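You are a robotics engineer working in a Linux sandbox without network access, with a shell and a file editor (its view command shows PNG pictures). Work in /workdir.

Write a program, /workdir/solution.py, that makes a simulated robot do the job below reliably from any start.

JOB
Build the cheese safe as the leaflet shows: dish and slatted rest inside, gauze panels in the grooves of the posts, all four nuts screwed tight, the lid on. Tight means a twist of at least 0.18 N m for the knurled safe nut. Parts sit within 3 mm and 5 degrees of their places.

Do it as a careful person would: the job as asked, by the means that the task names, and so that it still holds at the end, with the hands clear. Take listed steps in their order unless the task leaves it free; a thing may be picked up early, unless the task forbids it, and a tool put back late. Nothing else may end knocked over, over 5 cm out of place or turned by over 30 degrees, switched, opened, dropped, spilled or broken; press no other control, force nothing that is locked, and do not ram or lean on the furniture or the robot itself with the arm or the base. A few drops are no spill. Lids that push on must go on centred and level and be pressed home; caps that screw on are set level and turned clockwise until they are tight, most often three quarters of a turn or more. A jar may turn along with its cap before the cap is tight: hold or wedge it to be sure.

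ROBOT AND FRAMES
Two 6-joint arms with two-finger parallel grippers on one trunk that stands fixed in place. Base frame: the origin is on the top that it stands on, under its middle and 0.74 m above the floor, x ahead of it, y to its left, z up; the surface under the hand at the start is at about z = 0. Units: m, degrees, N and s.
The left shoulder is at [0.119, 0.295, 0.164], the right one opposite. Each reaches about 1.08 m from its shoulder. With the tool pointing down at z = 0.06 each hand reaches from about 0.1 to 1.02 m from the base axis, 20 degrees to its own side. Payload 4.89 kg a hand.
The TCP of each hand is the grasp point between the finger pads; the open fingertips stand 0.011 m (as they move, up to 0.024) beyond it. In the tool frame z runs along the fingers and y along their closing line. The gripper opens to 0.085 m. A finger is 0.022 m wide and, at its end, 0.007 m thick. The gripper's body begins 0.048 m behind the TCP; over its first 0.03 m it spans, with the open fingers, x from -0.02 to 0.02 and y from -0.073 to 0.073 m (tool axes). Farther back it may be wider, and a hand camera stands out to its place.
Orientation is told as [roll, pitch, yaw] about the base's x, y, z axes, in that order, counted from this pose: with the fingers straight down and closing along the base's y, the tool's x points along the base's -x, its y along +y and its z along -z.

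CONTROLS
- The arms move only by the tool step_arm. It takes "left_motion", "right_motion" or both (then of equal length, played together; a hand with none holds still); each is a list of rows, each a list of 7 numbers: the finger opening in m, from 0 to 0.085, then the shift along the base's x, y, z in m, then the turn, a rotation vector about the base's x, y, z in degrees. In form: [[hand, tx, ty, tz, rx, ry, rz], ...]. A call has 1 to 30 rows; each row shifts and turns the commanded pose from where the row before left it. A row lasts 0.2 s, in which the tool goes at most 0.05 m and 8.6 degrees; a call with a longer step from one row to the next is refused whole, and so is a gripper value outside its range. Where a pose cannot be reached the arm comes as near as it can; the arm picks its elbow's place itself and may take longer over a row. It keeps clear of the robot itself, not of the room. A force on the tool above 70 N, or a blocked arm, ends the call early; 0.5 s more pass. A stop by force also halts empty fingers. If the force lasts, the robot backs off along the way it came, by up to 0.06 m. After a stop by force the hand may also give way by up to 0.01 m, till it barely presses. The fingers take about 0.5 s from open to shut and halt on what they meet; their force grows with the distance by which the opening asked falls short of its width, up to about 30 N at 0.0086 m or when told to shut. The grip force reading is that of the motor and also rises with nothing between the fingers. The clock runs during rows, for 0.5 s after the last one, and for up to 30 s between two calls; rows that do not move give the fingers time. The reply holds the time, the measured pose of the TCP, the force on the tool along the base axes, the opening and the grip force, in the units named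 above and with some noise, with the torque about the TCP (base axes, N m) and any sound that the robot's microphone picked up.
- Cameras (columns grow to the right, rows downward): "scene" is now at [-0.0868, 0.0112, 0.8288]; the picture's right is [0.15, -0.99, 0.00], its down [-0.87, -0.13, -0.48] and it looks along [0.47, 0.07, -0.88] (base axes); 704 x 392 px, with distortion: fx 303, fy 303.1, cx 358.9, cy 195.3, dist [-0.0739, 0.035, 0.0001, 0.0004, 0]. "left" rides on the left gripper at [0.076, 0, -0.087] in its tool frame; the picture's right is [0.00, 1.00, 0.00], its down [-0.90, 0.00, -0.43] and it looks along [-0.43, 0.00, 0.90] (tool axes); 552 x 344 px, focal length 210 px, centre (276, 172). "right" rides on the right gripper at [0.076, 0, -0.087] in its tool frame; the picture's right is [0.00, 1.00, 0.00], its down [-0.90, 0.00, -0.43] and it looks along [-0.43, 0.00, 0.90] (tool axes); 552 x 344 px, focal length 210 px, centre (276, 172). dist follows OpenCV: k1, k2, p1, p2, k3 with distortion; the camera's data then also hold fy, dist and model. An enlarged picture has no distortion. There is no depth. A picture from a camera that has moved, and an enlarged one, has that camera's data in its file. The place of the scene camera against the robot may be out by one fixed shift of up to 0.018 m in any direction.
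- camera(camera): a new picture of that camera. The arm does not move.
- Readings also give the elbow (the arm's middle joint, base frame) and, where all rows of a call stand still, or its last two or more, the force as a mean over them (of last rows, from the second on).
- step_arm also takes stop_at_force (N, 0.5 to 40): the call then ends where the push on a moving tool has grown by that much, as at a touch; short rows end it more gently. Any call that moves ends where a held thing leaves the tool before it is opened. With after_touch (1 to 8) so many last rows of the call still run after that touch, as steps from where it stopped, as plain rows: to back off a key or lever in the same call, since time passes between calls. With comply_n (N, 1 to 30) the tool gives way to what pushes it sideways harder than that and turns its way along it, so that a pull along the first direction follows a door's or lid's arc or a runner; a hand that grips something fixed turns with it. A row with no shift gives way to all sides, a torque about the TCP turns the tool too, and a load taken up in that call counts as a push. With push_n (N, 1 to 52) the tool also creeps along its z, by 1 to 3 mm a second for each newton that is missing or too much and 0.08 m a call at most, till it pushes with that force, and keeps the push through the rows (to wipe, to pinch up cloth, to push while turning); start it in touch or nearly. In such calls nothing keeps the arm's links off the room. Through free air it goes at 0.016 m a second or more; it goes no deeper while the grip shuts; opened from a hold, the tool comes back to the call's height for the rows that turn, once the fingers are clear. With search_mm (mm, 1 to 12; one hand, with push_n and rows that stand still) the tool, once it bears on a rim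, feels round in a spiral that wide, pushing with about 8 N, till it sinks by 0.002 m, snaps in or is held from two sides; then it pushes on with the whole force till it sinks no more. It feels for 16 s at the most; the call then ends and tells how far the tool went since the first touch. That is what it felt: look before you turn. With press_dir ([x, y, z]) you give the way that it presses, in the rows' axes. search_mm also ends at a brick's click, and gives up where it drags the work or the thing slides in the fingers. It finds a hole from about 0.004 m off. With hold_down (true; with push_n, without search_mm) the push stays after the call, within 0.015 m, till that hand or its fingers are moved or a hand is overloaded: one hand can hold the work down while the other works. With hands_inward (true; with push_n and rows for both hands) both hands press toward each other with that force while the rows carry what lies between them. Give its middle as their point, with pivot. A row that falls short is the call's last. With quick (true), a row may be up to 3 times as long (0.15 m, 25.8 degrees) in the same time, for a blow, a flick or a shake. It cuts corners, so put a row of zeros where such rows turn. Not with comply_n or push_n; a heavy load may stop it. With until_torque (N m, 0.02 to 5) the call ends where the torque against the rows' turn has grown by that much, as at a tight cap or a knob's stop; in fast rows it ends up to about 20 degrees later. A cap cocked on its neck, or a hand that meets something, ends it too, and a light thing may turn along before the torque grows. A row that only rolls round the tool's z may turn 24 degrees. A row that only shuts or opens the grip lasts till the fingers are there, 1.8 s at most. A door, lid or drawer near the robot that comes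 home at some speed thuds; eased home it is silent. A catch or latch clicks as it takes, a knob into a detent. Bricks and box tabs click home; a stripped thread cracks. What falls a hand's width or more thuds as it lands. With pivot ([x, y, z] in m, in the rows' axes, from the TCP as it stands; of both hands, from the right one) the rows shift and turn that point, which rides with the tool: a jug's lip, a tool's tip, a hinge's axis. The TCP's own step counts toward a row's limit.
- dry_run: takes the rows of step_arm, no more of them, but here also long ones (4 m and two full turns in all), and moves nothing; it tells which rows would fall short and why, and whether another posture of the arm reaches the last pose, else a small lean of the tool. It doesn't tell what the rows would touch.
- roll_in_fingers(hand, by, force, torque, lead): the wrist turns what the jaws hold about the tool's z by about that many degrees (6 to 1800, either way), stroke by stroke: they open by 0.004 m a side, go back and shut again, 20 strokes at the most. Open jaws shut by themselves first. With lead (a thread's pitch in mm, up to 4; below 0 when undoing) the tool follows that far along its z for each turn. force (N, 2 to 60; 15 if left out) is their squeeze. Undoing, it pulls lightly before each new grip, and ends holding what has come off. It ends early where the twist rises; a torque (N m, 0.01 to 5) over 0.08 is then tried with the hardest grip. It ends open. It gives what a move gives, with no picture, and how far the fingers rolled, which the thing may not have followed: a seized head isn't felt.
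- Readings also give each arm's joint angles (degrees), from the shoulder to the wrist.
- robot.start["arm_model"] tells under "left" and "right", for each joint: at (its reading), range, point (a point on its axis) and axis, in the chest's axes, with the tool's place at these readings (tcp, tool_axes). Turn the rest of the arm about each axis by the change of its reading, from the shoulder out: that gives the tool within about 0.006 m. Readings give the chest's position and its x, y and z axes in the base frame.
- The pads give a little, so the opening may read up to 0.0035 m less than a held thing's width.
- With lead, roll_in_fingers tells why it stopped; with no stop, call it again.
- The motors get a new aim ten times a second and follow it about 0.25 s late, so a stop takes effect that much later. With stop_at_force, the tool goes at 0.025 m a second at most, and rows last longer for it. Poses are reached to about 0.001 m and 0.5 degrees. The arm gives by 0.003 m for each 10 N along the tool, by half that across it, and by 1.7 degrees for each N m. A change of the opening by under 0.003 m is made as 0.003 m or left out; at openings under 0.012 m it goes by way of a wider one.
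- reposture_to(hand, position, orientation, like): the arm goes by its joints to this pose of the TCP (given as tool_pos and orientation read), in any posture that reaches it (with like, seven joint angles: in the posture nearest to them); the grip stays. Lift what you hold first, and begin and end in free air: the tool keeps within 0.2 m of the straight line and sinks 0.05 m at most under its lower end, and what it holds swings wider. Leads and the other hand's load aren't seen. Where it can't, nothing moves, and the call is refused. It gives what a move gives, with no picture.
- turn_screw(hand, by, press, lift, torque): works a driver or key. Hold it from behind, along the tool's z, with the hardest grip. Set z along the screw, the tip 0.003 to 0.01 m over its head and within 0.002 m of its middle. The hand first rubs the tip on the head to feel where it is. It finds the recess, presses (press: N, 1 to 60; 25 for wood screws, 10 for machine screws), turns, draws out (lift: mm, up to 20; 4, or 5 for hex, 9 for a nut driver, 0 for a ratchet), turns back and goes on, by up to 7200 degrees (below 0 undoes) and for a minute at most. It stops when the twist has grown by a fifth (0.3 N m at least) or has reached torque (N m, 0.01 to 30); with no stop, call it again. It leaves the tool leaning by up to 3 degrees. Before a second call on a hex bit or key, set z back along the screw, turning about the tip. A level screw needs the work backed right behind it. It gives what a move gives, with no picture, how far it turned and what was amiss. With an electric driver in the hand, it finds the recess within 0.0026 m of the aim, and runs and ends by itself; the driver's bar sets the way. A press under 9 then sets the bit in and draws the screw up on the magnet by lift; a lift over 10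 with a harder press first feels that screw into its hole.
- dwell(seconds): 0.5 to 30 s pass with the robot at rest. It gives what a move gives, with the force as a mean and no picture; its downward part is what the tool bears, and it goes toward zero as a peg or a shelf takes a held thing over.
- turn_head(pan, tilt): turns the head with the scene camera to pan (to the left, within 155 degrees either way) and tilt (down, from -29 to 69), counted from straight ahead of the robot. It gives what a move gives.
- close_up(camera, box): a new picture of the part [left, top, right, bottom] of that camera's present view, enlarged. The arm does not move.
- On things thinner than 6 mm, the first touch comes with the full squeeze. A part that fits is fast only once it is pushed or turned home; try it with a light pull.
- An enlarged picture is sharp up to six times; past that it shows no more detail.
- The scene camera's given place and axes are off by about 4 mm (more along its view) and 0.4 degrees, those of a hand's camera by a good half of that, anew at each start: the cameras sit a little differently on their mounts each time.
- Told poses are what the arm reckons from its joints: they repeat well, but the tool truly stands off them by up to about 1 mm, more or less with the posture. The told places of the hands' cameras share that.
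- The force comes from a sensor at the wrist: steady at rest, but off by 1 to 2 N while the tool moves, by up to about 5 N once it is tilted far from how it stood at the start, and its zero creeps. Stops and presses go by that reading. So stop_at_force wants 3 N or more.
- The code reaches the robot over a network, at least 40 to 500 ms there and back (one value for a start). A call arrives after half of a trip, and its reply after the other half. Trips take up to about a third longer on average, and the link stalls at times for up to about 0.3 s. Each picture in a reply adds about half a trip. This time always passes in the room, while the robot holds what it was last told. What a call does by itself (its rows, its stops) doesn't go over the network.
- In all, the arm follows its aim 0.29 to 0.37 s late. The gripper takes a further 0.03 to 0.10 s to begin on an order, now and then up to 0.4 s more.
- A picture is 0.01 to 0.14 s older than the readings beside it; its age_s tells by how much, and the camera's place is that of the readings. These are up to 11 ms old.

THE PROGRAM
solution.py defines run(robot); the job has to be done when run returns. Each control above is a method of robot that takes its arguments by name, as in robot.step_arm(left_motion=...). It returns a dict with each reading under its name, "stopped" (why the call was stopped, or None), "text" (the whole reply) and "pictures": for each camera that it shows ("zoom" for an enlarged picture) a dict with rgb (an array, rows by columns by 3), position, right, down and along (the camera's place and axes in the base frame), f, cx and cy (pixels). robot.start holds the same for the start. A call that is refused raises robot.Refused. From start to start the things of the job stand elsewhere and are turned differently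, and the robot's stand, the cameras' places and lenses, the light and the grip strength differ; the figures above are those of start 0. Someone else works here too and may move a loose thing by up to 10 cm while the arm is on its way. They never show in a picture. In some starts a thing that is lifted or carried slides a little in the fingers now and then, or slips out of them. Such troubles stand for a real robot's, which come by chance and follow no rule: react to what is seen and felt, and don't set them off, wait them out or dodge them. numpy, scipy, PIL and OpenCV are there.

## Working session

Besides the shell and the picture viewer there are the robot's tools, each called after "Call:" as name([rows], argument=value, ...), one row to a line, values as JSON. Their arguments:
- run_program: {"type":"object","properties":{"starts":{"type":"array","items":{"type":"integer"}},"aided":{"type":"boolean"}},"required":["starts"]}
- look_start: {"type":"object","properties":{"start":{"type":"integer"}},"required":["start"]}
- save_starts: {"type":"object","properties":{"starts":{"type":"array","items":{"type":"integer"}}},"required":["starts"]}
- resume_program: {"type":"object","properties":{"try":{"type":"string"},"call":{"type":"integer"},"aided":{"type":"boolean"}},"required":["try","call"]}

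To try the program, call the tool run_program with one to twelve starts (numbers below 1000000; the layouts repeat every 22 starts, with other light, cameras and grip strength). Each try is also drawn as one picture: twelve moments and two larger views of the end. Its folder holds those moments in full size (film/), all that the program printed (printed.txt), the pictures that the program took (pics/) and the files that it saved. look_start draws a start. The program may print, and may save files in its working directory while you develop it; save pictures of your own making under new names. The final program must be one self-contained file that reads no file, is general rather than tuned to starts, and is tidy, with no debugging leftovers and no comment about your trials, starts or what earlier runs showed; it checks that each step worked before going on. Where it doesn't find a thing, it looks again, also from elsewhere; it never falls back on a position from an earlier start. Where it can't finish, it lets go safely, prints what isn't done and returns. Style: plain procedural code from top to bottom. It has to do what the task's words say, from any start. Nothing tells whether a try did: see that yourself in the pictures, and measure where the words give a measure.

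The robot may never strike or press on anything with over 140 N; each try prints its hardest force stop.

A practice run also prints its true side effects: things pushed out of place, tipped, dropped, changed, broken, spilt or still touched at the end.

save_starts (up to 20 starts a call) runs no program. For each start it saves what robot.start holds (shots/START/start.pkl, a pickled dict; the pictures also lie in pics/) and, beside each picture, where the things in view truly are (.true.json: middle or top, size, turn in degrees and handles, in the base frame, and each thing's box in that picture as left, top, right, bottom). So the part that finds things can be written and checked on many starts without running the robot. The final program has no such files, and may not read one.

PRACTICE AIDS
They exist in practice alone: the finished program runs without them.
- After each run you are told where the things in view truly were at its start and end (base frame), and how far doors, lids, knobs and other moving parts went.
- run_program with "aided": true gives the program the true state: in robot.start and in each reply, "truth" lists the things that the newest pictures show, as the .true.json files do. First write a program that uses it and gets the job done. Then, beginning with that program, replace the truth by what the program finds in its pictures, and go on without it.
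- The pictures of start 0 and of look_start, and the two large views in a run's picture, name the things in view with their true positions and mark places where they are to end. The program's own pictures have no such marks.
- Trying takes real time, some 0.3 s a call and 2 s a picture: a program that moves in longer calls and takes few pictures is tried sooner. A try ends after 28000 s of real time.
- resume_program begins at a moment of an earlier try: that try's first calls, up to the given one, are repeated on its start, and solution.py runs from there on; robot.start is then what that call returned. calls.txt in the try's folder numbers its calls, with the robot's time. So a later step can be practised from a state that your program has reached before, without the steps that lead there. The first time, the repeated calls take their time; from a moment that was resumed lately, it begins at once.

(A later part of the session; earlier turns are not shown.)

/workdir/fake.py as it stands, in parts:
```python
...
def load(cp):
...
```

```bash
cd /workdir && cat > t50.py <<'EOF'
from fake import *
import glob
for seed in (0,1,2):
    G=load('runs/040_start266/cp_50.pkl')
    now,things=G['now'],G['things']
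    type(now['robot']).camera=lambda s,**k:{}
    G['start']=lambda r: G['RNG'].__setitem__(0,np.random.default_rng(seed))
    def fa(name):
        T=things[name]['pose']; kind=things[name]['kind']; things[name].pop('from',None)
        if 20<G['tilt_of'](T)<160:
            m=G['middle_of'](kind,T); R=G['swing'](T[:3,1],np.copysign(G['Z'],T[2,1]))
            things[name]['pose']=G['pose']((m[0],m[1],0.003),R)@G['shifted'](T,-m)
    G['find_again']=fa
    G['run'](None)
EOF
python3 t50.py 2>&1 | grep -v chunk | cut -c1-170 | grep -v STATE | head -90
```

```text
 116.0 plan long 1 cost 1.50 [4.5 -0.0 117.8 | 0.0 -15.0 180.0]
 124.9 at grasp long 1 [0.0 0.0 0.0 | -0.0 0.0 0.0] tool [440.4 489.6 125.0 | -0.0 -14.9 -90.2] F [-0.4, 0.1, -0.2] T [0.0, -0.05, -0.01] w 0.0220 g 33
 125.8 closed tool [440.4 489.6 125.0 | -0.0 -14.9 -90.2] F [-0.4, 0.1, -0.2] T [0.0, -0.05, -0.01] w 0.0060 g 33
 137.8 DROPPED long 1 [204.8 273.6 13.9 | -40.0 -0.0 135.0]
 137.8 MODE 2
 137.8 RESULT no plan mode 2
 137.8 MODE 0
 137.8 lever plan left long 1 cost 1.98 [6.3e+01 6.9e+01 1.2e-02] length 0.109 stop [134.8 148.9 27.4 | 0.0 -30.0 90.0] touch [218.5 237.8 31.0 | -22.0 0.0 -45.0]
 137.8 shove plan left long 1 [234.5 299.5 27.2 | 0.0 15.0 -0.0] [-0.021 -0.021 -0.   ]
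 146.6 at grasp long 1 [0.0 0.0 0.0 | 0.0 0.0 0.0] tool [234.5 299.5 25.2 | -0.0 15.0 -0.0] F [-0.4, 0.1, -0.2] T [0.0, -0.05, -0.01] w 0.0060 g 33
 149.1 shoved [197.3 266.2 3.0 | -90.0 0.0 135.0] tool [210.5 275.5 25.2 | -0.0 15.0 -0.0] F [-0.4, 0.1, -0.2] T [0.0, -0.05, -0.01] w 0.0060 g 33
 151.0 RESULT shoved
 151.0 MODE 0
 151.0 lever plan left long 1 cost 1.98 [6.3e+01 6.9e+01 1.2e-02] length 0.109 stop [134.8 148.9 27.4 | 0.0 -30.0 90.0] touch [218.5 237.8 31.0 | -22.0 0.0 -45.0]
 166.8 at grasp long 1 [0.0 0.0 0.0 | 0.0 0.0 0.0] tool [134.8 148.9 25.4 | 0.0 -30.0 90.0] F [1.9, 0.1, -2.1] T [0.13, 0.42, 0.22] w 0.0060 g 0
 175.7 at grasp long 1 [0.0 0.0 0.0 | 0.0 0.0 -0.0] tool [222.0 241.4 29.0 | -22.0 0.0 -45.0] F [-0.4, 0.1, -0.2] T [0.0, -0.05, -0.01] w 0.0300 g 33
 178.8 lever touch [0.0 -13.2 7.5 | 0.0 0.0 -0.0] tool [207.9 227.2 29.0 | -22.0 0.0 -45.0] F [-0.4, 0.1, -0.2] T [0.0, -0.05, -0.01] w 0.0300 g 33 stop tool [134.8 148.9
 178.8 stroke rows 42
 192.1 levered tool [159.3 178.7 113.4 | -21.0 0.0 -45.0] F [-0.4, 0.1, -0.2] T [0.0, -0.05, -0.01] w 0.0300 g 33 stop tool [134.8 148.9 25.4 | 0.0 -30.0 90.0] F [1.9, 0.
 193.0 closed tool [159.3 178.7 113.4 | -21.0 0.0 -45.0] F [-0.4, 0.1, -0.2] T [0.0, -0.05, -0.01] w 0.0060 g 33
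 206.0 RESULT levered mode 0
 206.0 RESULT tilt 0 mode 0
 206.9 plan long 1 cost 4.45 [-50.0 0.0 116.4 | 0.0 0.0 180.0]
 212.8 at grasp long 1 [0.0 0.0 0.0 | -0.0 0.0 -0.0] tool [275.4 113.5 112.4 | 0.0 0.0 -45.0] F [-0.4, 0.1, -0.2] T [0.0, -0.05, -0.01] w 0.0220 g 33
 213.7 closed tool [275.4 113.5 112.4 | 0.0 0.0 -45.0] F [-0.4, 0.1, -0.2] T [0.0, -0.05, -0.01] w 0.0060 g 33
 221.5 DROPPED long 1 [215.2 124.1 13.9 | 40.0 0.0 135.0]
 221.5 MODE 1
 221.5 lever plan left long 1 cost 1.73 [7.1e+01 7.7e+01 1.2e-02] length 0.109 stop [167.6 115.8 25.9 | 0.0 -45.0 90.0] touch [250.2 208.5 31.0 | -22.0 0.0 -45.0]
 233.9 at grasp long 1 [0.0 0.0 0.0 | 0.0 0.0 0.0] tool [167.6 115.8 23.9 | 0.0 -45.0 90.0] F [1.9, 0.1, -2.1] T [0.13, 0.42, 0.22] w 0.0060 g 0
 243.6 at grasp long 1 [0.0 0.0 0.0 | 0.0 0.0 0.0] tool [253.7 212.1 29.0 | -22.0 0.0 -45.0] F [-0.4, 0.1, -0.2] T [0.0, -0.05, -0.01] w 0.0300 g 33
 246.7 lever touch [0.0 -13.2 7.5 | 0.0 0.0 0.0] tool [239.6 197.9 29.0 | -22.0 0.0 -45.0] F [-0.4, 0.1, -0.2] T [0.0, -0.05, -0.01] w 0.0300 g 33 stop tool [167.6 115.8 
 246.7 stroke rows 48
 261.9 levered tool [179.4 137.8 117.2 | -13.0 0.0 -45.0] F [-0.4, 0.1, -0.2] T [0.0, -0.05, -0.01] w 0.0300 g 33 stop tool [167.6 115.8 23.9 | 0.0 -45.0 90.0] F [1.9, 0.
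 262.8 closed tool [179.4 137.8 117.2 | -13.0 0.0 -45.0] F [-0.4, 0.1, -0.2] T [0.0, -0.05, -0.01] w 0.0060 g 33
 282.5 RESULT levered mode 1
 282.5 RESULT tilt 0 mode 1
 283.4 plan long 1 cost 3.50 [54.5 -0.0 117.8 | 0.0 -15.0 180.0]
 289.7 at grasp long 1 [0.0 0.0 0.0 | 0.0 0.0 0.0] tool [201.5 187.4 113.8 | -0.0 -15.0 -45.0] F [-0.4, 0.1, -0.2] T [0.0, -0.05, -0.01] w 0.0220 g 33
 290.6 closed tool [201.5 187.4 113.8 | -0.0 -15.0 -45.0] F [-0.4, 0.1, -0.2] T [0.0, -0.05, -0.01] w 0.0060 g 33
 293.3 LEEWAY 0.004
 293.3 LEEWAY 0.009
 307.3 DROPPED long 1 [215.2 124.1 13.9 | -40.0 -0.0 -45.0]
 307.3 MODE 2
 307.3 lever plan right long 1 cost 1.90 [ 8.6e+01  7.8e+01 -2.0e-02] length 0.175 stop [96.6 164.0 23.0 | 45.0 0.0 -90.0] touch [240.4 32.7 31.0 | 22.0 0.0 45.0]
 307.3 shove plan left long 1 [285.6 194.5 25.2 | 0.0 0.0 -45.0] [-0.042 -0.042 -0.   ]
 320.6 at grasp long 1 [0.0 0.0 -0.0 | 0.0 0.0 0.0] tool [285.6 194.5 23.2 | 0.0 0.0 -45.0] F [-0.4, 0.1, -0.2] T [0.0, -0.05, -0.01] w 0.0060 g 33
 324.3 shoved [159.0 67.9 3.0 | -90.0 0.0 -45.0] tool [240.4 149.2 23.2 | 0.0 0.0 -45.0] F [-0.4, 0.1, -0.2] T [0.0, -0.05, -0.01] w 0.0060 g 33
 326.2 RESULT shoved
 326.2 MODE 2
 326.2 lever plan right long 1 cost 1.90 [ 8.6e+01  7.8e+01 -2.0e-02] length 0.175 stop [96.6 164.0 23.0 | 45.0 0.0 -90.0] touch [240.4 32.7 31.0 | 22.0 0.0 45.0]
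 328.0 LEEWAY 0.004
 337.1 at grasp long 1 [0.0 0.0 0.0 | 0.0 -0.0 0.0] tool [96.6 164.0 21.0 | 45.0 0.0 -90.0] F [-0.4, 0.1, -0.2] T [0.0, -0.05, -0.01] w 0.0060 g 33
 344.6 at grasp long 1 [0.0 0.0 0.0 | -0.0 0.0 0.0] tool [244.0 29.2 29.0 | 22.0 -0.0 45.0] F [1.9, 0.1, -2.1] T [0.13, 0.42, 0.22] w 0.0300 g 0
 347.7 lever touch [0.0 13.2 7.5 | -0.0 0.0 0.0] tool [229.8 43.4 29.0 | 22.0 0.0 45.0] F [1.9, 0.1, -2.1] T [0.13, 0.42, 0.22] w 0.0300 g 0 stop tool [96.6 164.0 21.0 | 
 364.6 levered tool [109.8 163.3 218.9 | 12.0 -0.0 45.0] F [1.9, 0.1, -2.1] T [0.13, 0.42, 0.22] w 0.0300 g 0 stop tool [96.6 164.0 21.0 | 45.0 0.0 -90.0] F [-0.4, 0.1, -
 368.4 RESULT stand done
 368.4 RESULT tilt 90 mode 2
 368.4 MODE 0
 368.4 lever plan left long 1 cost 1.96 [6.3e+01 6.9e+01 1.2e-02] length 0.109 stop [124.1 77.2 27.4 | 0.0 -30.0 90.0] touch [207.8 166.1 31.0 | -22.0 0.0 -45.0]
 382.6 at grasp long 1 [0.0 0.0 0.0 | 0.0 0.0 -0.0] tool [124.1 77.2 25.4 | -0.0 -30.0 90.0] F [1.9, 0.1, -2.1] T [0.13, 0.42, 0.22] w 0.0060 g 0
 382.6 LEEWAY 0.004
 391.7 at grasp long 1 [0.0 0.0 0.0 | 0.0 0.0 0.0] tool [211.3 169.6 29.0 | -22.0 0.0 -45.0] F [-0.4, 0.1, -0.2] T [0.0, -0.05, -0.01] w 0.0300 g 33
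 394.8 lever touch [-0.0 -13.2 7.5 | 0.0 0.0 0.0] tool [197.2 155.5 29.0 | -22.0 0.0 -45.0] F [-0.4, 0.1, -0.2] T [0.0, -0.05, -0.01] w 0.0300 g 33 stop tool [124.1 77.2 
 404.8 levered tool [148.6 107.0 113.4 | -21.0 0.0 -45.0] F [-0.4, 0.1, -0.2] T [0.0, -0.05, -0.01] w 0.0300 g 33 stop tool [124.1 77.2 25.4 | -0.0 -30.0 90.0] F [1.9, 0.
 405.7 closed tool [148.6 107.0 113.4 | -21.0 0.0 -45.0] F [-0.4, 0.1, -0.2] T [0.0, -0.05, -0.01] w 0.0060 g 33
 418.7 RESULT levered mode 0
 418.7 RESULT tilt 0 mode 0
 116.0 plan short 2 cost 1.08 [0.0 0.0 116.4 | 0.0 0.0 0.0]
 124.1 at grasp short 2 [0.0 0.0 0.0 | 0.0 0.0 0.0] tool [305.2 416.5 123.4 | 0.0 -0.1 89.8] F [-0.4, 0.1, -0.2] T [0.0, -0.05, -0.01] w 0.0220 g 33
 125.0 closed tool [305.2 416.5 123.4 | 0.0 -0.1 89.8] F [-0.4, 0.1, -0.2] T [0.0, -0.05, -0.01] w 0.0060 g 33
 138.3 DROPPED short 2 [155.2 124.1 13.9 | -40.0 0.0 -45.0]
 138.3 MODE 1
 138.3 lever plan left short 2 cost 1.33 [7.1e+01 7.7e+01 1.2e-02] length 0.109 stop [132.4 91.1 25.9 | 0.0 -45.0 90.0] touch [214.9 183.8 31.0 | -22.0 0.0 -45.0]
 154.5 at grasp short 2 [0.0 0.0 0.0 | 0.0 0.0 0.0] tool [132.4 91.1 23.9 | 0.0 -45.0 90.0] F [1.9, 0.1, -2.1] T [0.13, 0.42, 0.22] w 0.0060 g 0
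 163.8 at grasp short 2 [0.0 0.0 0.0 | -0.0 0.0 -0.0] tool [218.5 187.3 29.0 | -22.0 0.0 -45.0] F [-0.4, 0.1, -0.2] T [0.0, -0.05, -0.01] w 0.0300 g 33
 166.9 lever touch [0.0 -13.2 7.5 | -0.0 0.0 -0.0] tool [204.3 173.2 29.0 | -22.0 0.0 -45.0] F [-0.4, 0.1, -0.2] T [0.0, -0.05, -0.01] w 0.0300 g 33 stop tool [132.4 91.1
 166.9 stroke rows 48
 182.1 levered tool [144.2 113.0 117.2 | -13.0 0.0 -45.0] F [-0.4, 0.1, -0.2] T [0.0, -0.05, -0.01] w 0.0300 g 33 stop tool [132.4 91.1 23.9 | 0.0 -45.0 90.0] F [1.9, 0.1
 183.0 closed tool [144.2 113.0 117.2 | -13.0 0.0 -45.0] F [-0.4, 0.1, -0.2] T [0.0, -0.05, -0.01] w 0.0060 g 33
 202.3 RESULT levered mode 1
 202.3 RESULT tilt 0 mode 1
 203.2 plan short 2 cost 1.21 [-4.5 0.0 117.8 | 0.0 -15.0 0.0]
 209.5 at grasp short 2 [0.0 0.0 0.0 | 0.0 0.0 0.0] tool [176.8 152.0 113.8 | 0.0 -15.0 -45.0] F [-0.4, 0.1, -0.2] T [0.0, -0.05, -0.01] w 0.0220 g 33
 210.4 closed tool [176.8 152.0 113.8 | 0.0 -15.0 -45.0] F [-0.4, 0.1, -0.2] T [0.0, -0.05, -0.01] w 0.0060 g 33
 218.4 DROPPED short 2 [204.8 273.6 13.9 | 40.0 0.0 -45.0]
 218.4 MODE 2
 218.4 RESULT no plan mode 2
 218.4 MODE 0
 218.4 lever plan left short 2 cost 2.03 [6.3e+01 6.9e+01 1.2e-02] length 0.109 stop [105.3 133.2 25.9 | 0.0 -45.0 90.0] touch [187.9 225.9 31.0 | 22.0 0.0 135.0]
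 218.4 shove plan left short 2 [234.5 299.5 27.2 | 0.0 15.0 -0.0] [-0.042 -0.042  0.   ]
```

Call:
run_program(starts=[278,279,280,281,282,283,284,285,286,287,288,289], aided=true)

```text
start 278: the program ran to its end; ended at 195 s after 73 calls; force stops 0; side effects: none; picture: runs/041_start278/film.png
truly, at the start (base frame, m): cheese safe base middle [0.224, 0.12, 0.08], turned 59.0 degrees; long gauze panel middle [0.375, 0.485, 0.063], turned -90.0 degrees; long gauze panel middle [0.44, 0.485, 0.063], turned -90.0 degrees; short gauze panel middle [0.305, 0.554, 0.063], turned -90.0 degrees; short gauze panel middle [0.305, 0.416, 0.063], turned -90.0 degrees; little vinegar dish middle [0.595, 0.341, 0.018], turned 24.0 degrees; slatted cheese rest middle [0.563, 0.453, 0.03], turned 91.0 degrees; safe top frame middle [0.386, -0.185, 0.024], turned -90.0 degrees; cheese safe lid middle [0.242, -0.133, 0.03], turned -90.0 degrees; knurled safe nut middle [0.079, -0.22, 0.009], turned -10.0 degrees; knurled safe nut middle [0.204, -0.335, 0.013], turned -4.0 degrees; knurled safe nut middle [0.37, -0.34, 0.013], turned 180.0 degrees; knurled safe nut middle [0.271, -0.299, 0.017], turned -90.0 degrees; safe panel board middle [0.33, 0.485, 0.01], turned -90.0 degrees; safe shelf board middle [0.559, 0.457, 0.004], turned -91.0 degrees; cheese safe leaflet middle [0.577, -0.26, 0.133], turned -90.0 degrees
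truly, at the end (base frame, m): cheese safe base middle [0.411, 0.15, 0.08], turned 90.0 degrees; grooved safe post middle [0.225, 0.584, 0.066], turned 90.0 degrees; grooved safe post middle [0.225, 0.518, 0.066], turned 90.0 degrees; grooved safe post middle [0.225, 0.452, 0.066], turned 90.0 degrees; grooved safe post middle [0.225, 0.386, 0.066], turned 90.0 degrees; long gauze panel middle [0.375, 0.485, 0.063], turned -90.0 degrees; long gauze panel middle [0.177, 0.241, 0.003], turned 177.0 degrees; short gauze panel middle [0.305, 0.554, 0.063], turned -90.0 degrees; short gauze panel middle [0.305, 0.416, 0.063], turned -90.0 degrees; little vinegar dish middle [0.595, 0.341, 0.018], turned 24.0 degrees; slatted cheese rest middle [0.563, 0.453, 0.03], turned 91.0 degrees; safe top frame middle [0.386, -0.185, 0.024], turned -90.0 degrees; cheese safe lid middle [0.242, -0.133, 0.03], turned -90.0 degrees; knurled safe nut middle [0.079, -0.22, 0.009], turned -10.0 degrees; knurled safe nut middle [0.204, -0.335, 0.013], turned -4.0 degrees; knurled safe nut middle [0.37, -0.34, 0.013], turned 180.0 degrees

start 279: the program ran to its end; ended at 463 s after 186 calls; force stops 0; side effects: none; picture: runs/041_start279/film.png
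truly, at the start (base frame, m): cheese safe base middle [0.216, -0.039, 0.08], turned 122.0 degrees; grooved safe post middle [0.275, 0.384, 0.066], turned 90.0 degrees; grooved safe post middle [0.275, 0.318, 0.066], turned 90.0 degrees; grooved safe post middle [0.275, 0.252, 0.066], turned 90.0 degrees; grooved safe post middle [0.275, 0.186, 0.066], turned 90.0 degrees; long gauze panel middle [0.425, 0.285, 0.063], turned -90.0 degrees; long gauze panel middle [0.49, 0.285, 0.063], turned -90.0 degrees; short gauze panel middle [0.355, 0.354, 0.063], turned -90.0 degrees; short gauze panel middle [0.355, 0.216, 0.063], turned -90.0 degrees; little vinegar dish middle [0.563, 0.163, 0.018], turned 159.0 degrees; slatted cheese rest middle [0.627, 0.386, 0.026], turned -31.0 degrees; safe top frame middle [0.436, -0.385, 0.024], turned -90.0 degrees; cheese safe lid middle [0.292, -0.333, 0.03], turned -90.0 degrees; knurled safe nut middle [0.275, -0.491, 0.017], turned 19.0 degrees; knurled safe nut middle [0.39, -0.236, 0.009], turned 86.0 degrees; knurled safe nut middle [0.321, -0.499, 0.017], turned -90.0 degrees
truly, at the end (base frame, m): cheese safe base middle [0.411, -0.05, 0.08], turned 90.0 degrees; grooved safe post middle [0.275, 0.384, 0.066], turned 90.0 degrees; grooved safe post middle [0.275, 0.318, 0.066], turned 90.0 degrees; grooved safe post middle [0.275, 0.252, 0.066], turned 90.0 degrees; grooved safe post middle [0.275, 0.186, 0.066], turned 90.0 degrees; long gauze panel middle [0.425, 0.285, 0.063], turned -90.0 degrees; long gauze panel middle [0.49, 0.285, 0.063], turned -90.0 degrees; short gauze panel middle [0.355, 0.354, 0.063], turned -90.0 degrees; short gauze panel middle [0.212, -0.12, 0.003], turned 125.0 degrees; little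 vinegar dish middle [0.563, 0.163, 0.018], turned 159.0 degrees; slatted cheese rest middle [0.627, 0.386, 0.026], turned -31.0 degrees; safe top frame middle [0.436, -0.385, 0.024], turned -90.0 degrees; cheese safe lid middle [0.292, -0.333, 0.03], turned -90.0 degrees; knurled safe nut middle [0.16, -0.379, 0.009], turned 120.0 degrees; knurled safe nut middle [0.275, -0.491, 0.017], turned 19.0 degrees; knurled safe nut middle [0.39, -0.236, 0.009], turned 86.0 degrees

start 280: the program ran to its end; ended at 480 s after 217 calls; force stops 0; side effects: none; picture: runs/041_start280/film.png
truly, at the start (base frame, m): cheese safe base middle [0.209, 0.025, 0.08], turned -36.0 degrees; grooved safe post middle [0.275, 0.434, 0.066], turned 90.0 degrees; grooved safe post middle [0.275, 0.368, 0.066], turned 90.0 degrees; grooved safe post middle [0.275, 0.302, 0.066], turned 90.0 degrees; grooved safe post middle [0.275, 0.236, 0.066], turned 90.0 degrees; long gauze panel middle [0.425, 0.335, 0.063], turned -90.0 degrees; long gauze panel middle [0.49, 0.335, 0.063], turned -90.0 degrees; short gauze panel middle [0.355, 0.404, 0.063], turned -90.0 degrees; short gauze panel middle [0.355, 0.266, 0.063], turned -90.0 degrees; little vinegar dish middle [0.624, 0.193, 0.014], turned -49.0 degrees; slatted cheese rest middle [0.627, 0.381, 0.03], turned -98.0 degrees; safe top frame middle [0.436, -0.335, 0.024], turned -90.0 degrees; cheese safe lid middle [0.292, -0.283, 0.03], turned -90.0 degrees; knurled safe nut middle [0.149, -0.321, 0.009], turned 179.0 degrees; knurled safe nut middle [0.234, -0.479, 0.01], turned 87.0 degrees; knurled safe nut middle [0.321, -0.397, 0.017], turned -90.0 degrees
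truly, at the end (base frame, m): cheese safe base middle [0.41, 0.0, 0.08], turned -90.0 degrees; grooved safe post middle [0.275, 0.434, 0.066], turned 90.0 degrees; grooved safe post middle [0.275, 0.368, 0.066], turned 90.0 degrees; grooved safe post middle [0.275, 0.302, 0.066], turned 90.0 degrees; grooved safe post middle [0.275, 0.236, 0.066], turned 90.0 degrees; long gauze panel middle [0.425, 0.335, 0.063], turned -90.0 degrees; long gauze panel middle [0.49, 0.335, 0.063], turned -90.0 degrees; short gauze panel middle [0.355, 0.404, 0.063], turned -90.0 degrees; short gauze panel middle [0.244, 0.017, 0.003], turned 1.0 degrees; little vinegar dish middle [0.624, 0.193, 0.014], turned -49.0 degrees; slatted cheese rest middle [0.627, 0.381, 0.03], turned -98.0 degrees; safe top frame middle [0.436, -0.335, 0.024], turned -90.0 degrees; cheese safe lid middle [0.292, -0.283, 0.03], turned -90.0 degrees; knurled safe nut middle [0.149, -0.321, 0.009], turned 179.0 degrees; knurled safe nut middle [0.234, -0.479, 0.01], turned 87.0 degrees; knurled safe nut middle [0.321, -0.397, 0.017], turned -90.0 degrees

start 281: the program ran to its end; ended at 476 s after 178 calls; force stops 0; side effects: none; picture: runs/041_start281/film.png
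truly, at the start (base frame, m): cheese safe base middle [0.191, -0.056, 0.08], turned 179.0 degrees; grooved safe post middle [0.225, 0.434, 0.066], turned 90.0 degrees; grooved safe post middle [0.225, 0.368, 0.066], turned 90.0 degrees; grooved safe post middle [0.225, 0.302, 0.066], turned 90.0 degrees; grooved safe post middle [0.225, 0.236, 0.066], turned 90.0 degrees; long gauze panel middle [0.375, 0.335, 0.063], turned -90.0 degrees; long gauze panel middle [0.44, 0.335, 0.063], turned -90.0 degrees; short gauze panel middle [0.305, 0.404, 0.063], turned -90.0 degrees; short gauze panel middle [0.305, 0.266, 0.063], turned -90.0 degrees; little vinegar dish middle [0.608, 0.222, 0.018], turned -58.0 degrees; slatted cheese rest middle [0.591, 0.423, 0.026], turned -103.0 degrees; safe top frame middle [0.386, -0.335, 0.024], turned -90.0 degrees; cheese safe lid middle [0.242, -0.283, 0.03], turned -90.0 degrees; knurled safe nut middle [0.215, -0.449, 0.017], turned -90.0 degrees; knurled safe nut middle [0.271, -0.397, 0.017], turned -90.0 degrees; knurled safe nut middle [0.261, -0.446, 0.017], turned 60.0 degrees
truly, at the end (base frame, m): cheese safe base middle [0.409, -0.001, 0.08], turned 91.0 degrees; long gauze panel middle [0.375, 0.335, 0.063], turned -90.0 degrees; long gauze panel middle [0.44, 0.335, 0.063], turned -90.0 degrees; short gauze panel middle [0.305, 0.404, 0.063], turned -90.0 degrees; short gauze panel middle [0.168, -0.086, 0.003], turned -55.0 degrees; little vinegar dish middle [0.608, 0.222, 0.018], turned -58.0 degrees; slatted cheese rest middle [0.591, 0.423, 0.026], turned -103.0 degrees; safe top frame middle [0.386, -0.335, 0.024], turned -90.0 degrees; cheese safe lid middle [0.242, -0.283, 0.03], turned -90.0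 degrees; knurled safe nut middle [0.09, -0.298, 0.009], turned 138.0 degrees; knurled safe nut middle [0.215, -0.449, 0.017], turned -90.0 degrees; knurled safe nut middle [0.271, -0.397, 0.017], turned -90.0 degrees; knurled safe nut middle [0.261, -0.446, 0.017], turned 60.0 degrees; safe lid board middle [0.33, -0.335, 0.009], turned -90.0 degrees; safe panel board middle [0.33, 0.335, 0.01], turned -90.0 degrees

start 282: the program ran to its end; ended at 477 s after 218 calls; force stops 0; side effects: none; picture: runs/041_start282/film.png
truly, at the start (base frame, m): cheese safe base middle [0.192, 0.136, 0.08], turned -97.0 degrees; grooved safe post middle [0.275, 0.534, 0.066], turned 90.0 degrees; grooved safe post middle [0.275, 0.468, 0.066], turned 90.0 degrees; grooved safe post middle [0.275, 0.402, 0.066], turned 90.0 degrees; grooved safe post middle [0.275, 0.336, 0.066], turned 90.0 degrees; long gauze panel middle [0.425, 0.435, 0.063], turned -90.0 degrees; long gauze panel middle [0.49, 0.435, 0.063], turned -90.0 degrees; short gauze panel middle [0.355, 0.504, 0.063], turned -90.0 degrees; short gauze panel middle [0.355, 0.366, 0.063], turned -90.0 degrees; little vinegar dish middle [0.617, 0.346, 0.018], turned -118.0 degrees; slatted cheese rest middle [0.622, 0.565, 0.026], turned 17.0 degrees; safe top frame middle [0.436, -0.235, 0.024], turned -90.0 degrees; cheese safe lid middle [0.292, -0.183, 0.03], turned -90.0 degrees; knurled safe nut middle [0.259, -0.361, 0.017], turned -39.0 degrees; knurled safe nut middle [0.44, -0.09, 0.01], turned 63.0 degrees; knurled safe nut middle [0.321, -0.349, 0.017], turned -90.0 degrees
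truly, at the end (base frame, m): cheese safe base middle [0.412, 0.101, 0.08], turned -90.0 degrees; grooved safe post middle [0.275, 0.468, 0.066], turned 90.0 degrees; grooved safe post middle [0.275, 0.402, 0.066], turned 90.0 degrees; grooved safe post middle [0.275, 0.336, 0.066], turned 90.0 degrees; long gauze panel middle [0.425, 0.435, 0.063], turned -90.0 degrees; long gauze panel middle [0.49, 0.435, 0.063], turned -90.0 degrees; short gauze panel middle [0.199, -0.003, 0.003], turned 136.0 degrees; little vinegar dish middle [0.617, 0.346, 0.018], turned -118.0 degrees; safe top frame middle [0.436, -0.235, 0.024], turned -90.0 degrees; cheese safe lid middle [0.292, -0.183, 0.03], turned -90.0 degrees; knurled safe nut middle [0.162, -0.219, 0.009], turned -120.0 degrees; knurled safe nut middle [0.259, -0.361, 0.017], turned -39.0 degrees; knurled safe nut middle [0.44, -0.09, 0.01], turned 63.0 degrees; knurled safe nut middle [0.321, -0.349, 0.017], turned -90.0 degrees; safe lid board middle [0.38, -0.235, 0.009], turned -90.0 degrees; cheese safe leaflet middle [0.627, -0.31, 0.133], turned -90.0 degrees

start 283: the program ran to its end; ended at 502 s after 212 calls; force stops 0; side effects: none; picture: runs/041_start283/film.png
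truly, at the start (base frame, m): cheese safe base middle [0.293, -0.094, 0.08], turned 155.0 degrees; grooved safe post middle [0.225, 0.318, 0.066], turned 90.0 degrees; grooved safe post middle [0.225, 0.252, 0.066], turned 90.0 degrees; grooved safe post middle [0.225, 0.186, 0.066], turned 90.0 degrees; long gauze panel middle [0.375, 0.285, 0.063], turned -90.0 degrees; long gauze panel middle [0.44, 0.285, 0.063], turned -90.0 degrees; short gauze panel middle [0.305, 0.354, 0.063], turned -90.0 degrees; short gauze panel middle [0.305, 0.216, 0.063], turned -90.0 degrees; little vinegar dish middle [0.583, 0.165, 0.018], turned 176.0 degrees; slatted cheese rest middle [0.577, 0.284, 0.03], turned 83.0 degrees; safe top frame middle [0.386, -0.385, 0.024], turned -90.0 degrees; cheese safe lid middle [0.242, -0.333, 0.03], turned -90.0 degrees; knurled safe nut middle [0.144, -0.313, 0.009], turned -102.0 degrees; knurled safe nut middle [0.271, -0.447, 0.017], turned -90.0 degrees; knurled safe nut middle [0.271, -0.499, 0.017], turned -90.0 degrees; safe shelf board middle [0.558, 0.285, 0.004], turned -92.0 degrees
truly, at the end (base frame, m): cheese safe base middle [0.41, -0.052, 0.08], turned 90.0 degrees; grooved safe post middle [0.225, 0.384, 0.066], turned 90.0 degrees; grooved safe post middle [0.225, 0.318, 0.066], turned 90.0 degrees; grooved safe post middle [0.225, 0.252, 0.066], turned 90.0 degrees; grooved safe post middle [0.225, 0.186, 0.066], turned 90.0 degrees; long gauze panel middle [0.375, 0.285, 0.063], turned -90.0 degrees; long gauze panel middle [0.44, 0.285, 0.063], turned -90.0 degrees; short gauze panel middle [0.305, 0.354, 0.063], turned -90.0 degrees; short gauze panel middle [0.188, -0.148, 0.003], turned 89.0 degrees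; safe top frame middle [0.386, -0.385, 0.024], turned -90.0 degrees; cheese safe lid middle [0.242, -0.333, 0.03], turned -90.0 degrees; knurled safe nut middle [0.144, -0.313, 0.009], turned -102.0 degrees; knurled safe nut middle [0.191, -0.494, 0.017], turned -124.0 degrees; knurled safe nut middle [0.271, -0.447, 0.017], turned -90.0 degrees; knurled safe nut middle [0.271, -0.499, 0.017], turned -90.0 degrees; safe lid board middle [0.33, -0.385, 0.009], turned -90.0 degrees
FAILED TimeUp()

start 284: the program ran to its end; ended at 419 s after 159 calls; force stops 0; side effects: none; picture: runs/041_start284/film.png
truly, at the start (base frame, m): cheese safe base middle [0.228, 0.053, 0.08], turned -85.0 degrees; grooved safe post middle [0.225, 0.484, 0.066], turned 90.0 degrees; grooved safe post middle [0.225, 0.418, 0.066], turned 90.0 degrees; grooved safe post middle [0.225, 0.352, 0.066], turned 90.0 degrees; grooved safe post middle [0.225, 0.286, 0.066], turned 90.0 degrees; long gauze panel middle [0.375, 0.385, 0.063], turned -90.0 degrees; long gauze panel middle [0.44, 0.385, 0.063], turned -90.0 degrees; short gauze panel middle [0.305, 0.454, 0.063], turned -90.0 degrees; short gauze panel middle [0.305, 0.316, 0.063], turned -90.0 degrees; little vinegar dish middle [0.61, 0.303, 0.018], turned 0.0 degrees; slatted cheese rest middle [0.587, 0.422, 0.026], turned 89.0 degrees; safe top frame middle [0.386, -0.285, 0.024], turned -90.0 degrees; cheese safe lid middle [0.242, -0.233, 0.03], turned -90.0 degrees; knurled safe nut middle [0.134, -0.22, 0.009], turned -178.0 degrees; knurled safe nut middle [0.215, -0.399, 0.017], turned -90.0 degrees; knurled safe nut middle [0.271, -0.347, 0.017], turned -90.0 degrees
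truly, at the end (base frame, m): cheese safe base middle [0.409, 0.049, 0.08], turned -90.0 degrees; grooved safe post middle [0.225, 0.484, 0.066], turned 90.0 degrees; grooved safe post middle [0.225, 0.418, 0.066], turned 90.0 degrees; grooved safe post middle [0.225, 0.352, 0.066], turned 90.0 degrees; grooved safe post middle [0.225, 0.286, 0.066], turned 90.0 degrees; long gauze panel middle [0.375, 0.385, 0.063], turned -90.0 degrees; long gauze panel middle [0.44, 0.385, 0.063], turned -90.0 degrees; short gauze panel middle [0.305, 0.454, 0.063], turned -90.0 degrees; short gauze panel middle [0.239, -0.052, 0.054], turned 135.0 degrees; little vinegar dish middle [0.61, 0.303, 0.018], turned 0.0 degrees; slatted cheese rest middle [0.587, 0.422, 0.026], turned 89.0 degrees; safe top frame middle [0.386, -0.285, 0.024], turned -90.0 degrees; cheese safe lid middle [0.242, -0.233, 0.03], turned -90.0 degrees; knurled safe nut middle [0.134, -0.22, 0.009], turned -178.0 degrees; knurled safe nut middle [0.215, -0.399, 0.017], turned -90.0 degrees; knurled safe nut middle [0.271, -0.347, 0.017], turned -90.0 degrees

start 285: the program ran to its end; ended at 397 s after 162 calls; force stops 0; side effects: none; picture: runs/041_start285/film.png
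truly, at the start (base frame, m): cheese safe base middle [0.193, -0.013, 0.08], turned -92.0 degrees; grooved safe post middle [0.175, 0.434, 0.066], turned 90.0 degrees; grooved safe post middle [0.175, 0.368, 0.066], turned 90.0 degrees; grooved safe post middle [0.175, 0.302, 0.066], turned 90.0 degrees; grooved safe post middle [0.175, 0.236, 0.066], turned 90.0 degrees; long gauze panel middle [0.325, 0.335, 0.063], turned -90.0 degrees; long gauze panel middle [0.39, 0.335, 0.063], turned -90.0 degrees; short gauze panel middle [0.255, 0.404, 0.063], turned -90.0 degrees; short gauze panel middle [0.255, 0.266, 0.063], turned -90.0 degrees; little vinegar dish middle [0.555, 0.202, 0.017], turned -57.0 degrees; slatted cheese rest middle [0.543, 0.373, 0.03], turned -74.0 degrees; safe top frame middle [0.336, -0.335, 0.024], turned -90.0 degrees; cheese safe lid middle [0.192, -0.283, 0.03], turned -90.0 degrees; knurled safe nut middle [0.179, -0.465, 0.017], turned -83.0 degrees; knurled safe nut middle [0.221, -0.397, 0.017], turned -90.0 degrees; knurled safe nut middle [0.221, -0.449, 0.017], turned -90.0 degrees
truly, at the end (base frame, m): cheese safe base middle [0.41, 0.0, 0.08], turned -90.0 degrees; grooved safe post middle [0.175, 0.434, 0.066], turned 90.0 degrees; grooved safe post middle [0.175, 0.368, 0.066], turned 90.0 degrees; grooved safe post middle [0.175, 0.302, 0.066], turned 90.0 degrees; grooved safe post middle [0.175, 0.236, 0.066], turned 90.0 degrees; long gauze panel middle [0.325, 0.335, 0.063], turned -90.0 degrees; long gauze panel middle [0.181, 0.101, 0.055], turned 135.0 degrees; short gauze panel middle [0.255, 0.404, 0.063], turned -90.0 degrees; short gauze panel middle [0.255, 0.266, 0.063], turned -90.0 degrees;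 little vinegar dish middle [0.555, 0.202, 0.017], turned -57.0 degrees; slatted cheese rest middle [0.543, 0.373, 0.03], turned -74.0 degrees; safe top frame middle [0.336, -0.335, 0.024], turned -90.0 degrees; cheese safe lid middle [0.192, -0.283, 0.03], turned -90.0 degrees; knurled safe nut middle [0.179, -0.465, 0.017], turned -83.0 degrees; knurled safe nut middle [0.221, -0.397, 0.017], turned -90.0 degrees; knurled safe nut middle [0.221, -0.449, 0.017], turned -90.0 degrees

start 286: the program ran to its end; ended at 433 s after 183 calls; force stops 0; side effects: none; picture: runs/041_start286/film.png
truly, at the start (base frame, m): cheese safe base middle [0.189, 0.101, 0.08], turned -86.0 degrees; grooved safe post middle [0.225, 0.484, 0.066], turned 90.0 degrees; grooved safe post middle [0.225, 0.418, 0.066], turned 90.0 degrees; long gauze panel middle [0.375, 0.385, 0.063], turned -90.0 degrees; long gauze panel middle [0.44, 0.385, 0.063], turned -90.0 degrees; short gauze panel middle [0.305, 0.454, 0.063], turned -90.0 degrees; short gauze panel middle [0.305, 0.316, 0.063], turned -90.0 degrees; little vinegar dish middle [0.581, 0.27, 0.015], turned -147.0 degrees; slatted cheese rest middle [0.567, 0.452, 0.03], turned -89.0 degrees; safe top frame middle [0.386, -0.285, 0.024], turned -90.0 degrees; cheese safe lid middle [0.242, -0.233, 0.03], turned -90.0 degrees; knurled safe nut middle [0.149, -0.229, 0.009], turned 124.0 degrees; knurled safe nut middle [0.271, -0.347, 0.017], turned -90.0 degrees; knurled safe nut middle [0.271, -0.399, 0.017], turned -90.0 degrees; safe shelf board middle [0.568, 0.41, 0.004], turned -89.0 degrees; linen napkin middle [0.881, -0.062, 0.14], its own corners [[0.723, -0.217, 0.141], [1.025,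 -0.219, 0.14], [1.033, 0.084, 0.142], [0.731, 0.087, 0.14]], 100% lying open
truly, at the end (base frame, m): cheese safe base middle [0.409, 0.05, 0.08], turned -90.0 degrees; grooved safe post middle [0.225, 0.484, 0.066], turned 90.0 degrees; grooved safe post middle [0.225, 0.418, 0.066], turned 90.0 degrees; grooved safe post middle [0.225, 0.352, 0.066], turned 90.0 degrees; grooved safe post middle [0.225, 0.286, 0.066], turned 90.0 degrees; long gauze panel middle [0.375, 0.385, 0.063], turned -90.0 degrees; long gauze panel middle [0.24, 0.053, 0.055], turned -45.0 degrees; short gauze panel middle [0.305, 0.454, 0.063], turned -90.0 degrees; short gauze panel middle [0.305, 0.316, 0.063], turned -90.0 degrees; little vinegar dish middle [0.581, 0.27, 0.015], turned -147.0 degrees; slatted cheese rest middle [0.567, 0.452, 0.03], turned -89.0 degrees; safe top frame middle [0.386, -0.285, 0.024], turned -90.0 degrees; cheese safe lid middle [0.242, -0.234, 0.03], turned -90.0 degrees; knurled safe nut middle [0.149, -0.229, 0.009], turned 124.0 degrees; knurled safe nut middle [0.271, -0.347, 0.017], turned -90.0 degrees; knurled safe nut middle [0.271, -0.399, 0.017], turned -90.0 degrees

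start 287: the program ran to its end; ended at 426 s after 177 calls; force stops 0; side effects: none; picture: runs/041_start287/film.png
truly, at the start (base frame, m): cheese safe base middle [0.186, 0.068, 0.08], turned -67.0 degrees; grooved safe post middle [0.225, 0.484, 0.066], turned 90.0 degrees; grooved safe post middle [0.225, 0.418, 0.066], turned 90.0 degrees; grooved safe post middle [0.225, 0.352, 0.066], turned 90.0 degrees; grooved safe post middle [0.225, 0.286, 0.066], turned 90.0 degrees; long gauze panel middle [0.375, 0.385, 0.063], turned -90.0 degrees; long gauze panel middle [0.44, 0.385, 0.063], turned -90.0 degrees; short gauze panel middle [0.305, 0.454, 0.063], turned -90.0 degrees; short gauze panel middle [0.305, 0.316, 0.063], turned -90.0 degrees; little vinegar dish middle [0.551, 0.24, 0.014], turned 110.0 degrees; slatted cheese rest middle [0.602, 0.5, 0.026], turned 86.0 degrees; safe top frame middle [0.386, -0.285, 0.024], turned -90.0 degrees; cheese safe lid middle [0.242, -0.233, 0.03], turned -90.0 degrees; knurled safe nut middle [0.215, -0.399, 0.017], turned -90.0 degrees; knurled safe nut middle [0.271, -0.347, 0.017], turned -90.0 degrees; knurled safe nut middle [0.26, -0.416, 0.017], turned 38.0 degrees
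truly, at the end (base frame, m): cheese safe base middle [0.396, 0.108, 0.08], turned -158.0 degrees; grooved safe post middle [0.225, 0.484, 0.066], turned 90.0 degrees; grooved safe post middle [0.225, 0.418, 0.066], turned 90.0 degrees; grooved safe post middle [0.225, 0.352, 0.066], turned 90.0 degrees; grooved safe post middle [0.225, 0.286, 0.066], turned 90.0 degrees; long gauze panel middle [0.375, 0.385, 0.063], turned -90.0 degrees; long gauze panel middle [0.346, 0.17, 0.024], turned -87.0 degrees; short gauze panel middle [0.305, 0.454, 0.063], turned -90.0 degrees; short gauze panel middle [0.305, 0.316, 0.063], turned -90.0 degrees; little vinegar dish middle [0.551, 0.24, 0.014], turned 110.0 degrees; slatted cheese rest middle [0.602, 0.5, 0.026], turned 86.0 degrees; safe top frame middle [0.386, -0.285, 0.024], turned -90.0 degrees; cheese safe lid middle [0.242, -0.233, 0.03], turned -90.0 degrees; knurled safe nut middle [0.096, -0.29, 0.009], turned -128.0 degrees; knurled safe nut middle [0.215, -0.399, 0.017], turned -90.0 degrees; knurled safe nut middle [0.271, -0.347, 0.017], turned -90.0 degrees

start 288: the program ran to its end; ended at 383 s after 154 calls; force stops 0; side effects: none; picture: runs/041_start288/film.png
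truly, at the start (base frame, m): cheese safe base middle [0.21, 0.177, 0.08], turned -27.0 degrees; grooved safe post middle [0.225, 0.584, 0.066], turned 90.0 degrees; grooved safe post middle [0.225, 0.518, 0.066], turned 90.0 degrees; long gauze panel middle [0.375, 0.485, 0.063], turned -90.0 degrees; long gauze panel middle [0.44, 0.485, 0.063], turned -90.0 degrees; short gauze panel middle [0.305, 0.416, 0.063], turned -90.0 degrees; little vinegar dish middle [0.562, 0.373, 0.018], turned 34.0 degrees; slatted cheese rest middle [0.576, 0.61, 0.022], turned 140.0 degrees; safe top frame middle [0.386, -0.185, 0.024], turned -90.0 degrees; cheese safe lid middle [0.242, -0.133, 0.03], turned -90.0 degrees; knurled safe nut middle [0.146, -0.157, 0.009], turned -39.0 degrees; knurled safe nut middle [0.215, -0.299, 0.017], turned -90.0 degrees; knurled safe nut middle [0.271, -0.247, 0.017], turned -90.0 degrees; knurled safe nut middle [0.255, -0.331, 0.012], turned -58.0 degrees; cheese safe leaflet middle [0.581, -0.267, 0.133], turned -89.0 degrees; iron heat dial middle [0.895, -0.409, 0.199], turned to 0.0 degrees (shut 0.0, open 270.0)
truly, at the end (base frame, m): cheese safe base middle [0.41, 0.148, 0.08], turned -87.0 degrees; grooved safe post middle [0.225, 0.584, 0.066], turned 90.0 degrees; grooved safe post middle [0.225, 0.518, 0.066], turned 90.0 degrees; grooved safe post middle [0.225, 0.452, 0.066], turned 90.0 degrees; grooved safe post middle [0.225, 0.386, 0.066], turned 90.0 degrees; long gauze panel middle [0.375, 0.485, 0.063], turned -90.0 degrees; long gauze panel middle [0.44, 0.485, 0.063], turned -90.0 degrees; short gauze panel middle [0.305, 0.554, 0.063], turned -90.0 degrees; short gauze panel middle [0.238, 0.048, 0.055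], turned 135.0 degrees; little vinegar dish middle [0.562, 0.373, 0.018], turned 34.0 degrees; slatted cheese rest middle [0.576, 0.61, 0.022], turned 140.0 degrees; safe top frame middle [0.386, -0.185, 0.024], turned -90.0 degrees; cheese safe lid middle [0.242, -0.133, 0.03], turned -90.0 degrees; knurled safe nut middle [0.146, -0.157, 0.009], turned -39.0 degrees; knurled safe nut middle [0.215, -0.299, 0.017], turned -90.0 degrees; knurled safe nut middle [0.271, -0.247, 0.017], turned -90.0 degrees
truly, parts that move: iron heat dial turns from 0 (shut) to 270 (open) degrees: 0 at the start, 0 to 0 on the way, 0 at the end

start 289: the program ran to its end; ended at 500 s after 220 calls; force stops 0; side effects: none; picture: runs/041_start289/film.png
truly, at the start (base frame, m): cheese safe base middle [0.201, 0.06, 0.08], turned 99.0 degrees; grooved safe post middle [0.275, 0.484, 0.066], turned 90.0 degrees; grooved safe post middle [0.275, 0.418, 0.066], turned 90.0 degrees; grooved safe post middle [0.275, 0.352, 0.066], turned 90.0 degrees; grooved safe post middle [0.275, 0.286, 0.066], turned 90.0 degrees; long gauze panel middle [0.425, 0.385, 0.063], turned -90.0 degrees; long gauze panel middle [0.49, 0.385, 0.063], turned -90.0 degrees; short gauze panel middle [0.355, 0.454, 0.063], turned -90.0 degrees; short gauze panel middle [0.355, 0.316, 0.063], turned -90.0 degrees; little vinegar dish middle [0.635, 0.269, 0.018], turned -9.0 degrees; slatted cheese rest middle [0.65, 0.484, 0.026], turned -117.0 degrees; safe top frame middle [0.436, -0.285, 0.024], turned -90.0 degrees; cheese safe lid middle [0.292, -0.233, 0.03], turned -90.0 degrees; knurled safe nut middle [0.099, -0.274, 0.009], turned -4.0 degrees; knurled safe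 nut middle [0.265, -0.399, 0.017], turned -90.0 degrees; knurled safe nut middle [0.321, -0.347, 0.017], turned -90.0 degrees
truly, at the end (base frame, m): cheese safe base middle [0.409, 0.05, 0.08], turned 90.0 degrees; grooved safe post middle [0.275, 0.484, 0.066], turned 90.0 degrees; grooved safe post middle [0.275, 0.418, 0.066], turned 90.0 degrees; grooved safe post middle [0.275, 0.352, 0.066], turned 90.0 degrees; grooved safe post middle [0.275, 0.286, 0.066], turned 90.0 degrees; long gauze panel middle [0.425, 0.385, 0.063], turned -90.0 degrees; long gauze panel middle [0.49, 0.385, 0.063], turned -90.0 degrees; short gauze panel middle [0.355, 0.454, 0.063], turned -90.0 degrees; short gauze panel middle [0.174, 0.155, 0.003], turned -89.0 degrees; little vinegar dish middle [0.635, 0.269, 0.018], turned -9.0 degrees; slatted cheese rest middle [0.65, 0.484, 0.026], turned -117.0 degrees; safe top frame middle [0.436, -0.285, 0.024], turned -90.0 degrees; cheese safe lid middle [0.292, -0.233, 0.03], turned -90.0 degrees; knurled safe nut middle [0.099, -0.274, 0.009], turned -4.0 degrees; knurled safe nut middle [0.265, -0.399, 0.017], turned -90.0 degrees; knurled safe nut middle [0.321, -0.347, 0.017], turned -90.0 degrees
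FAILED TimeUp()
```

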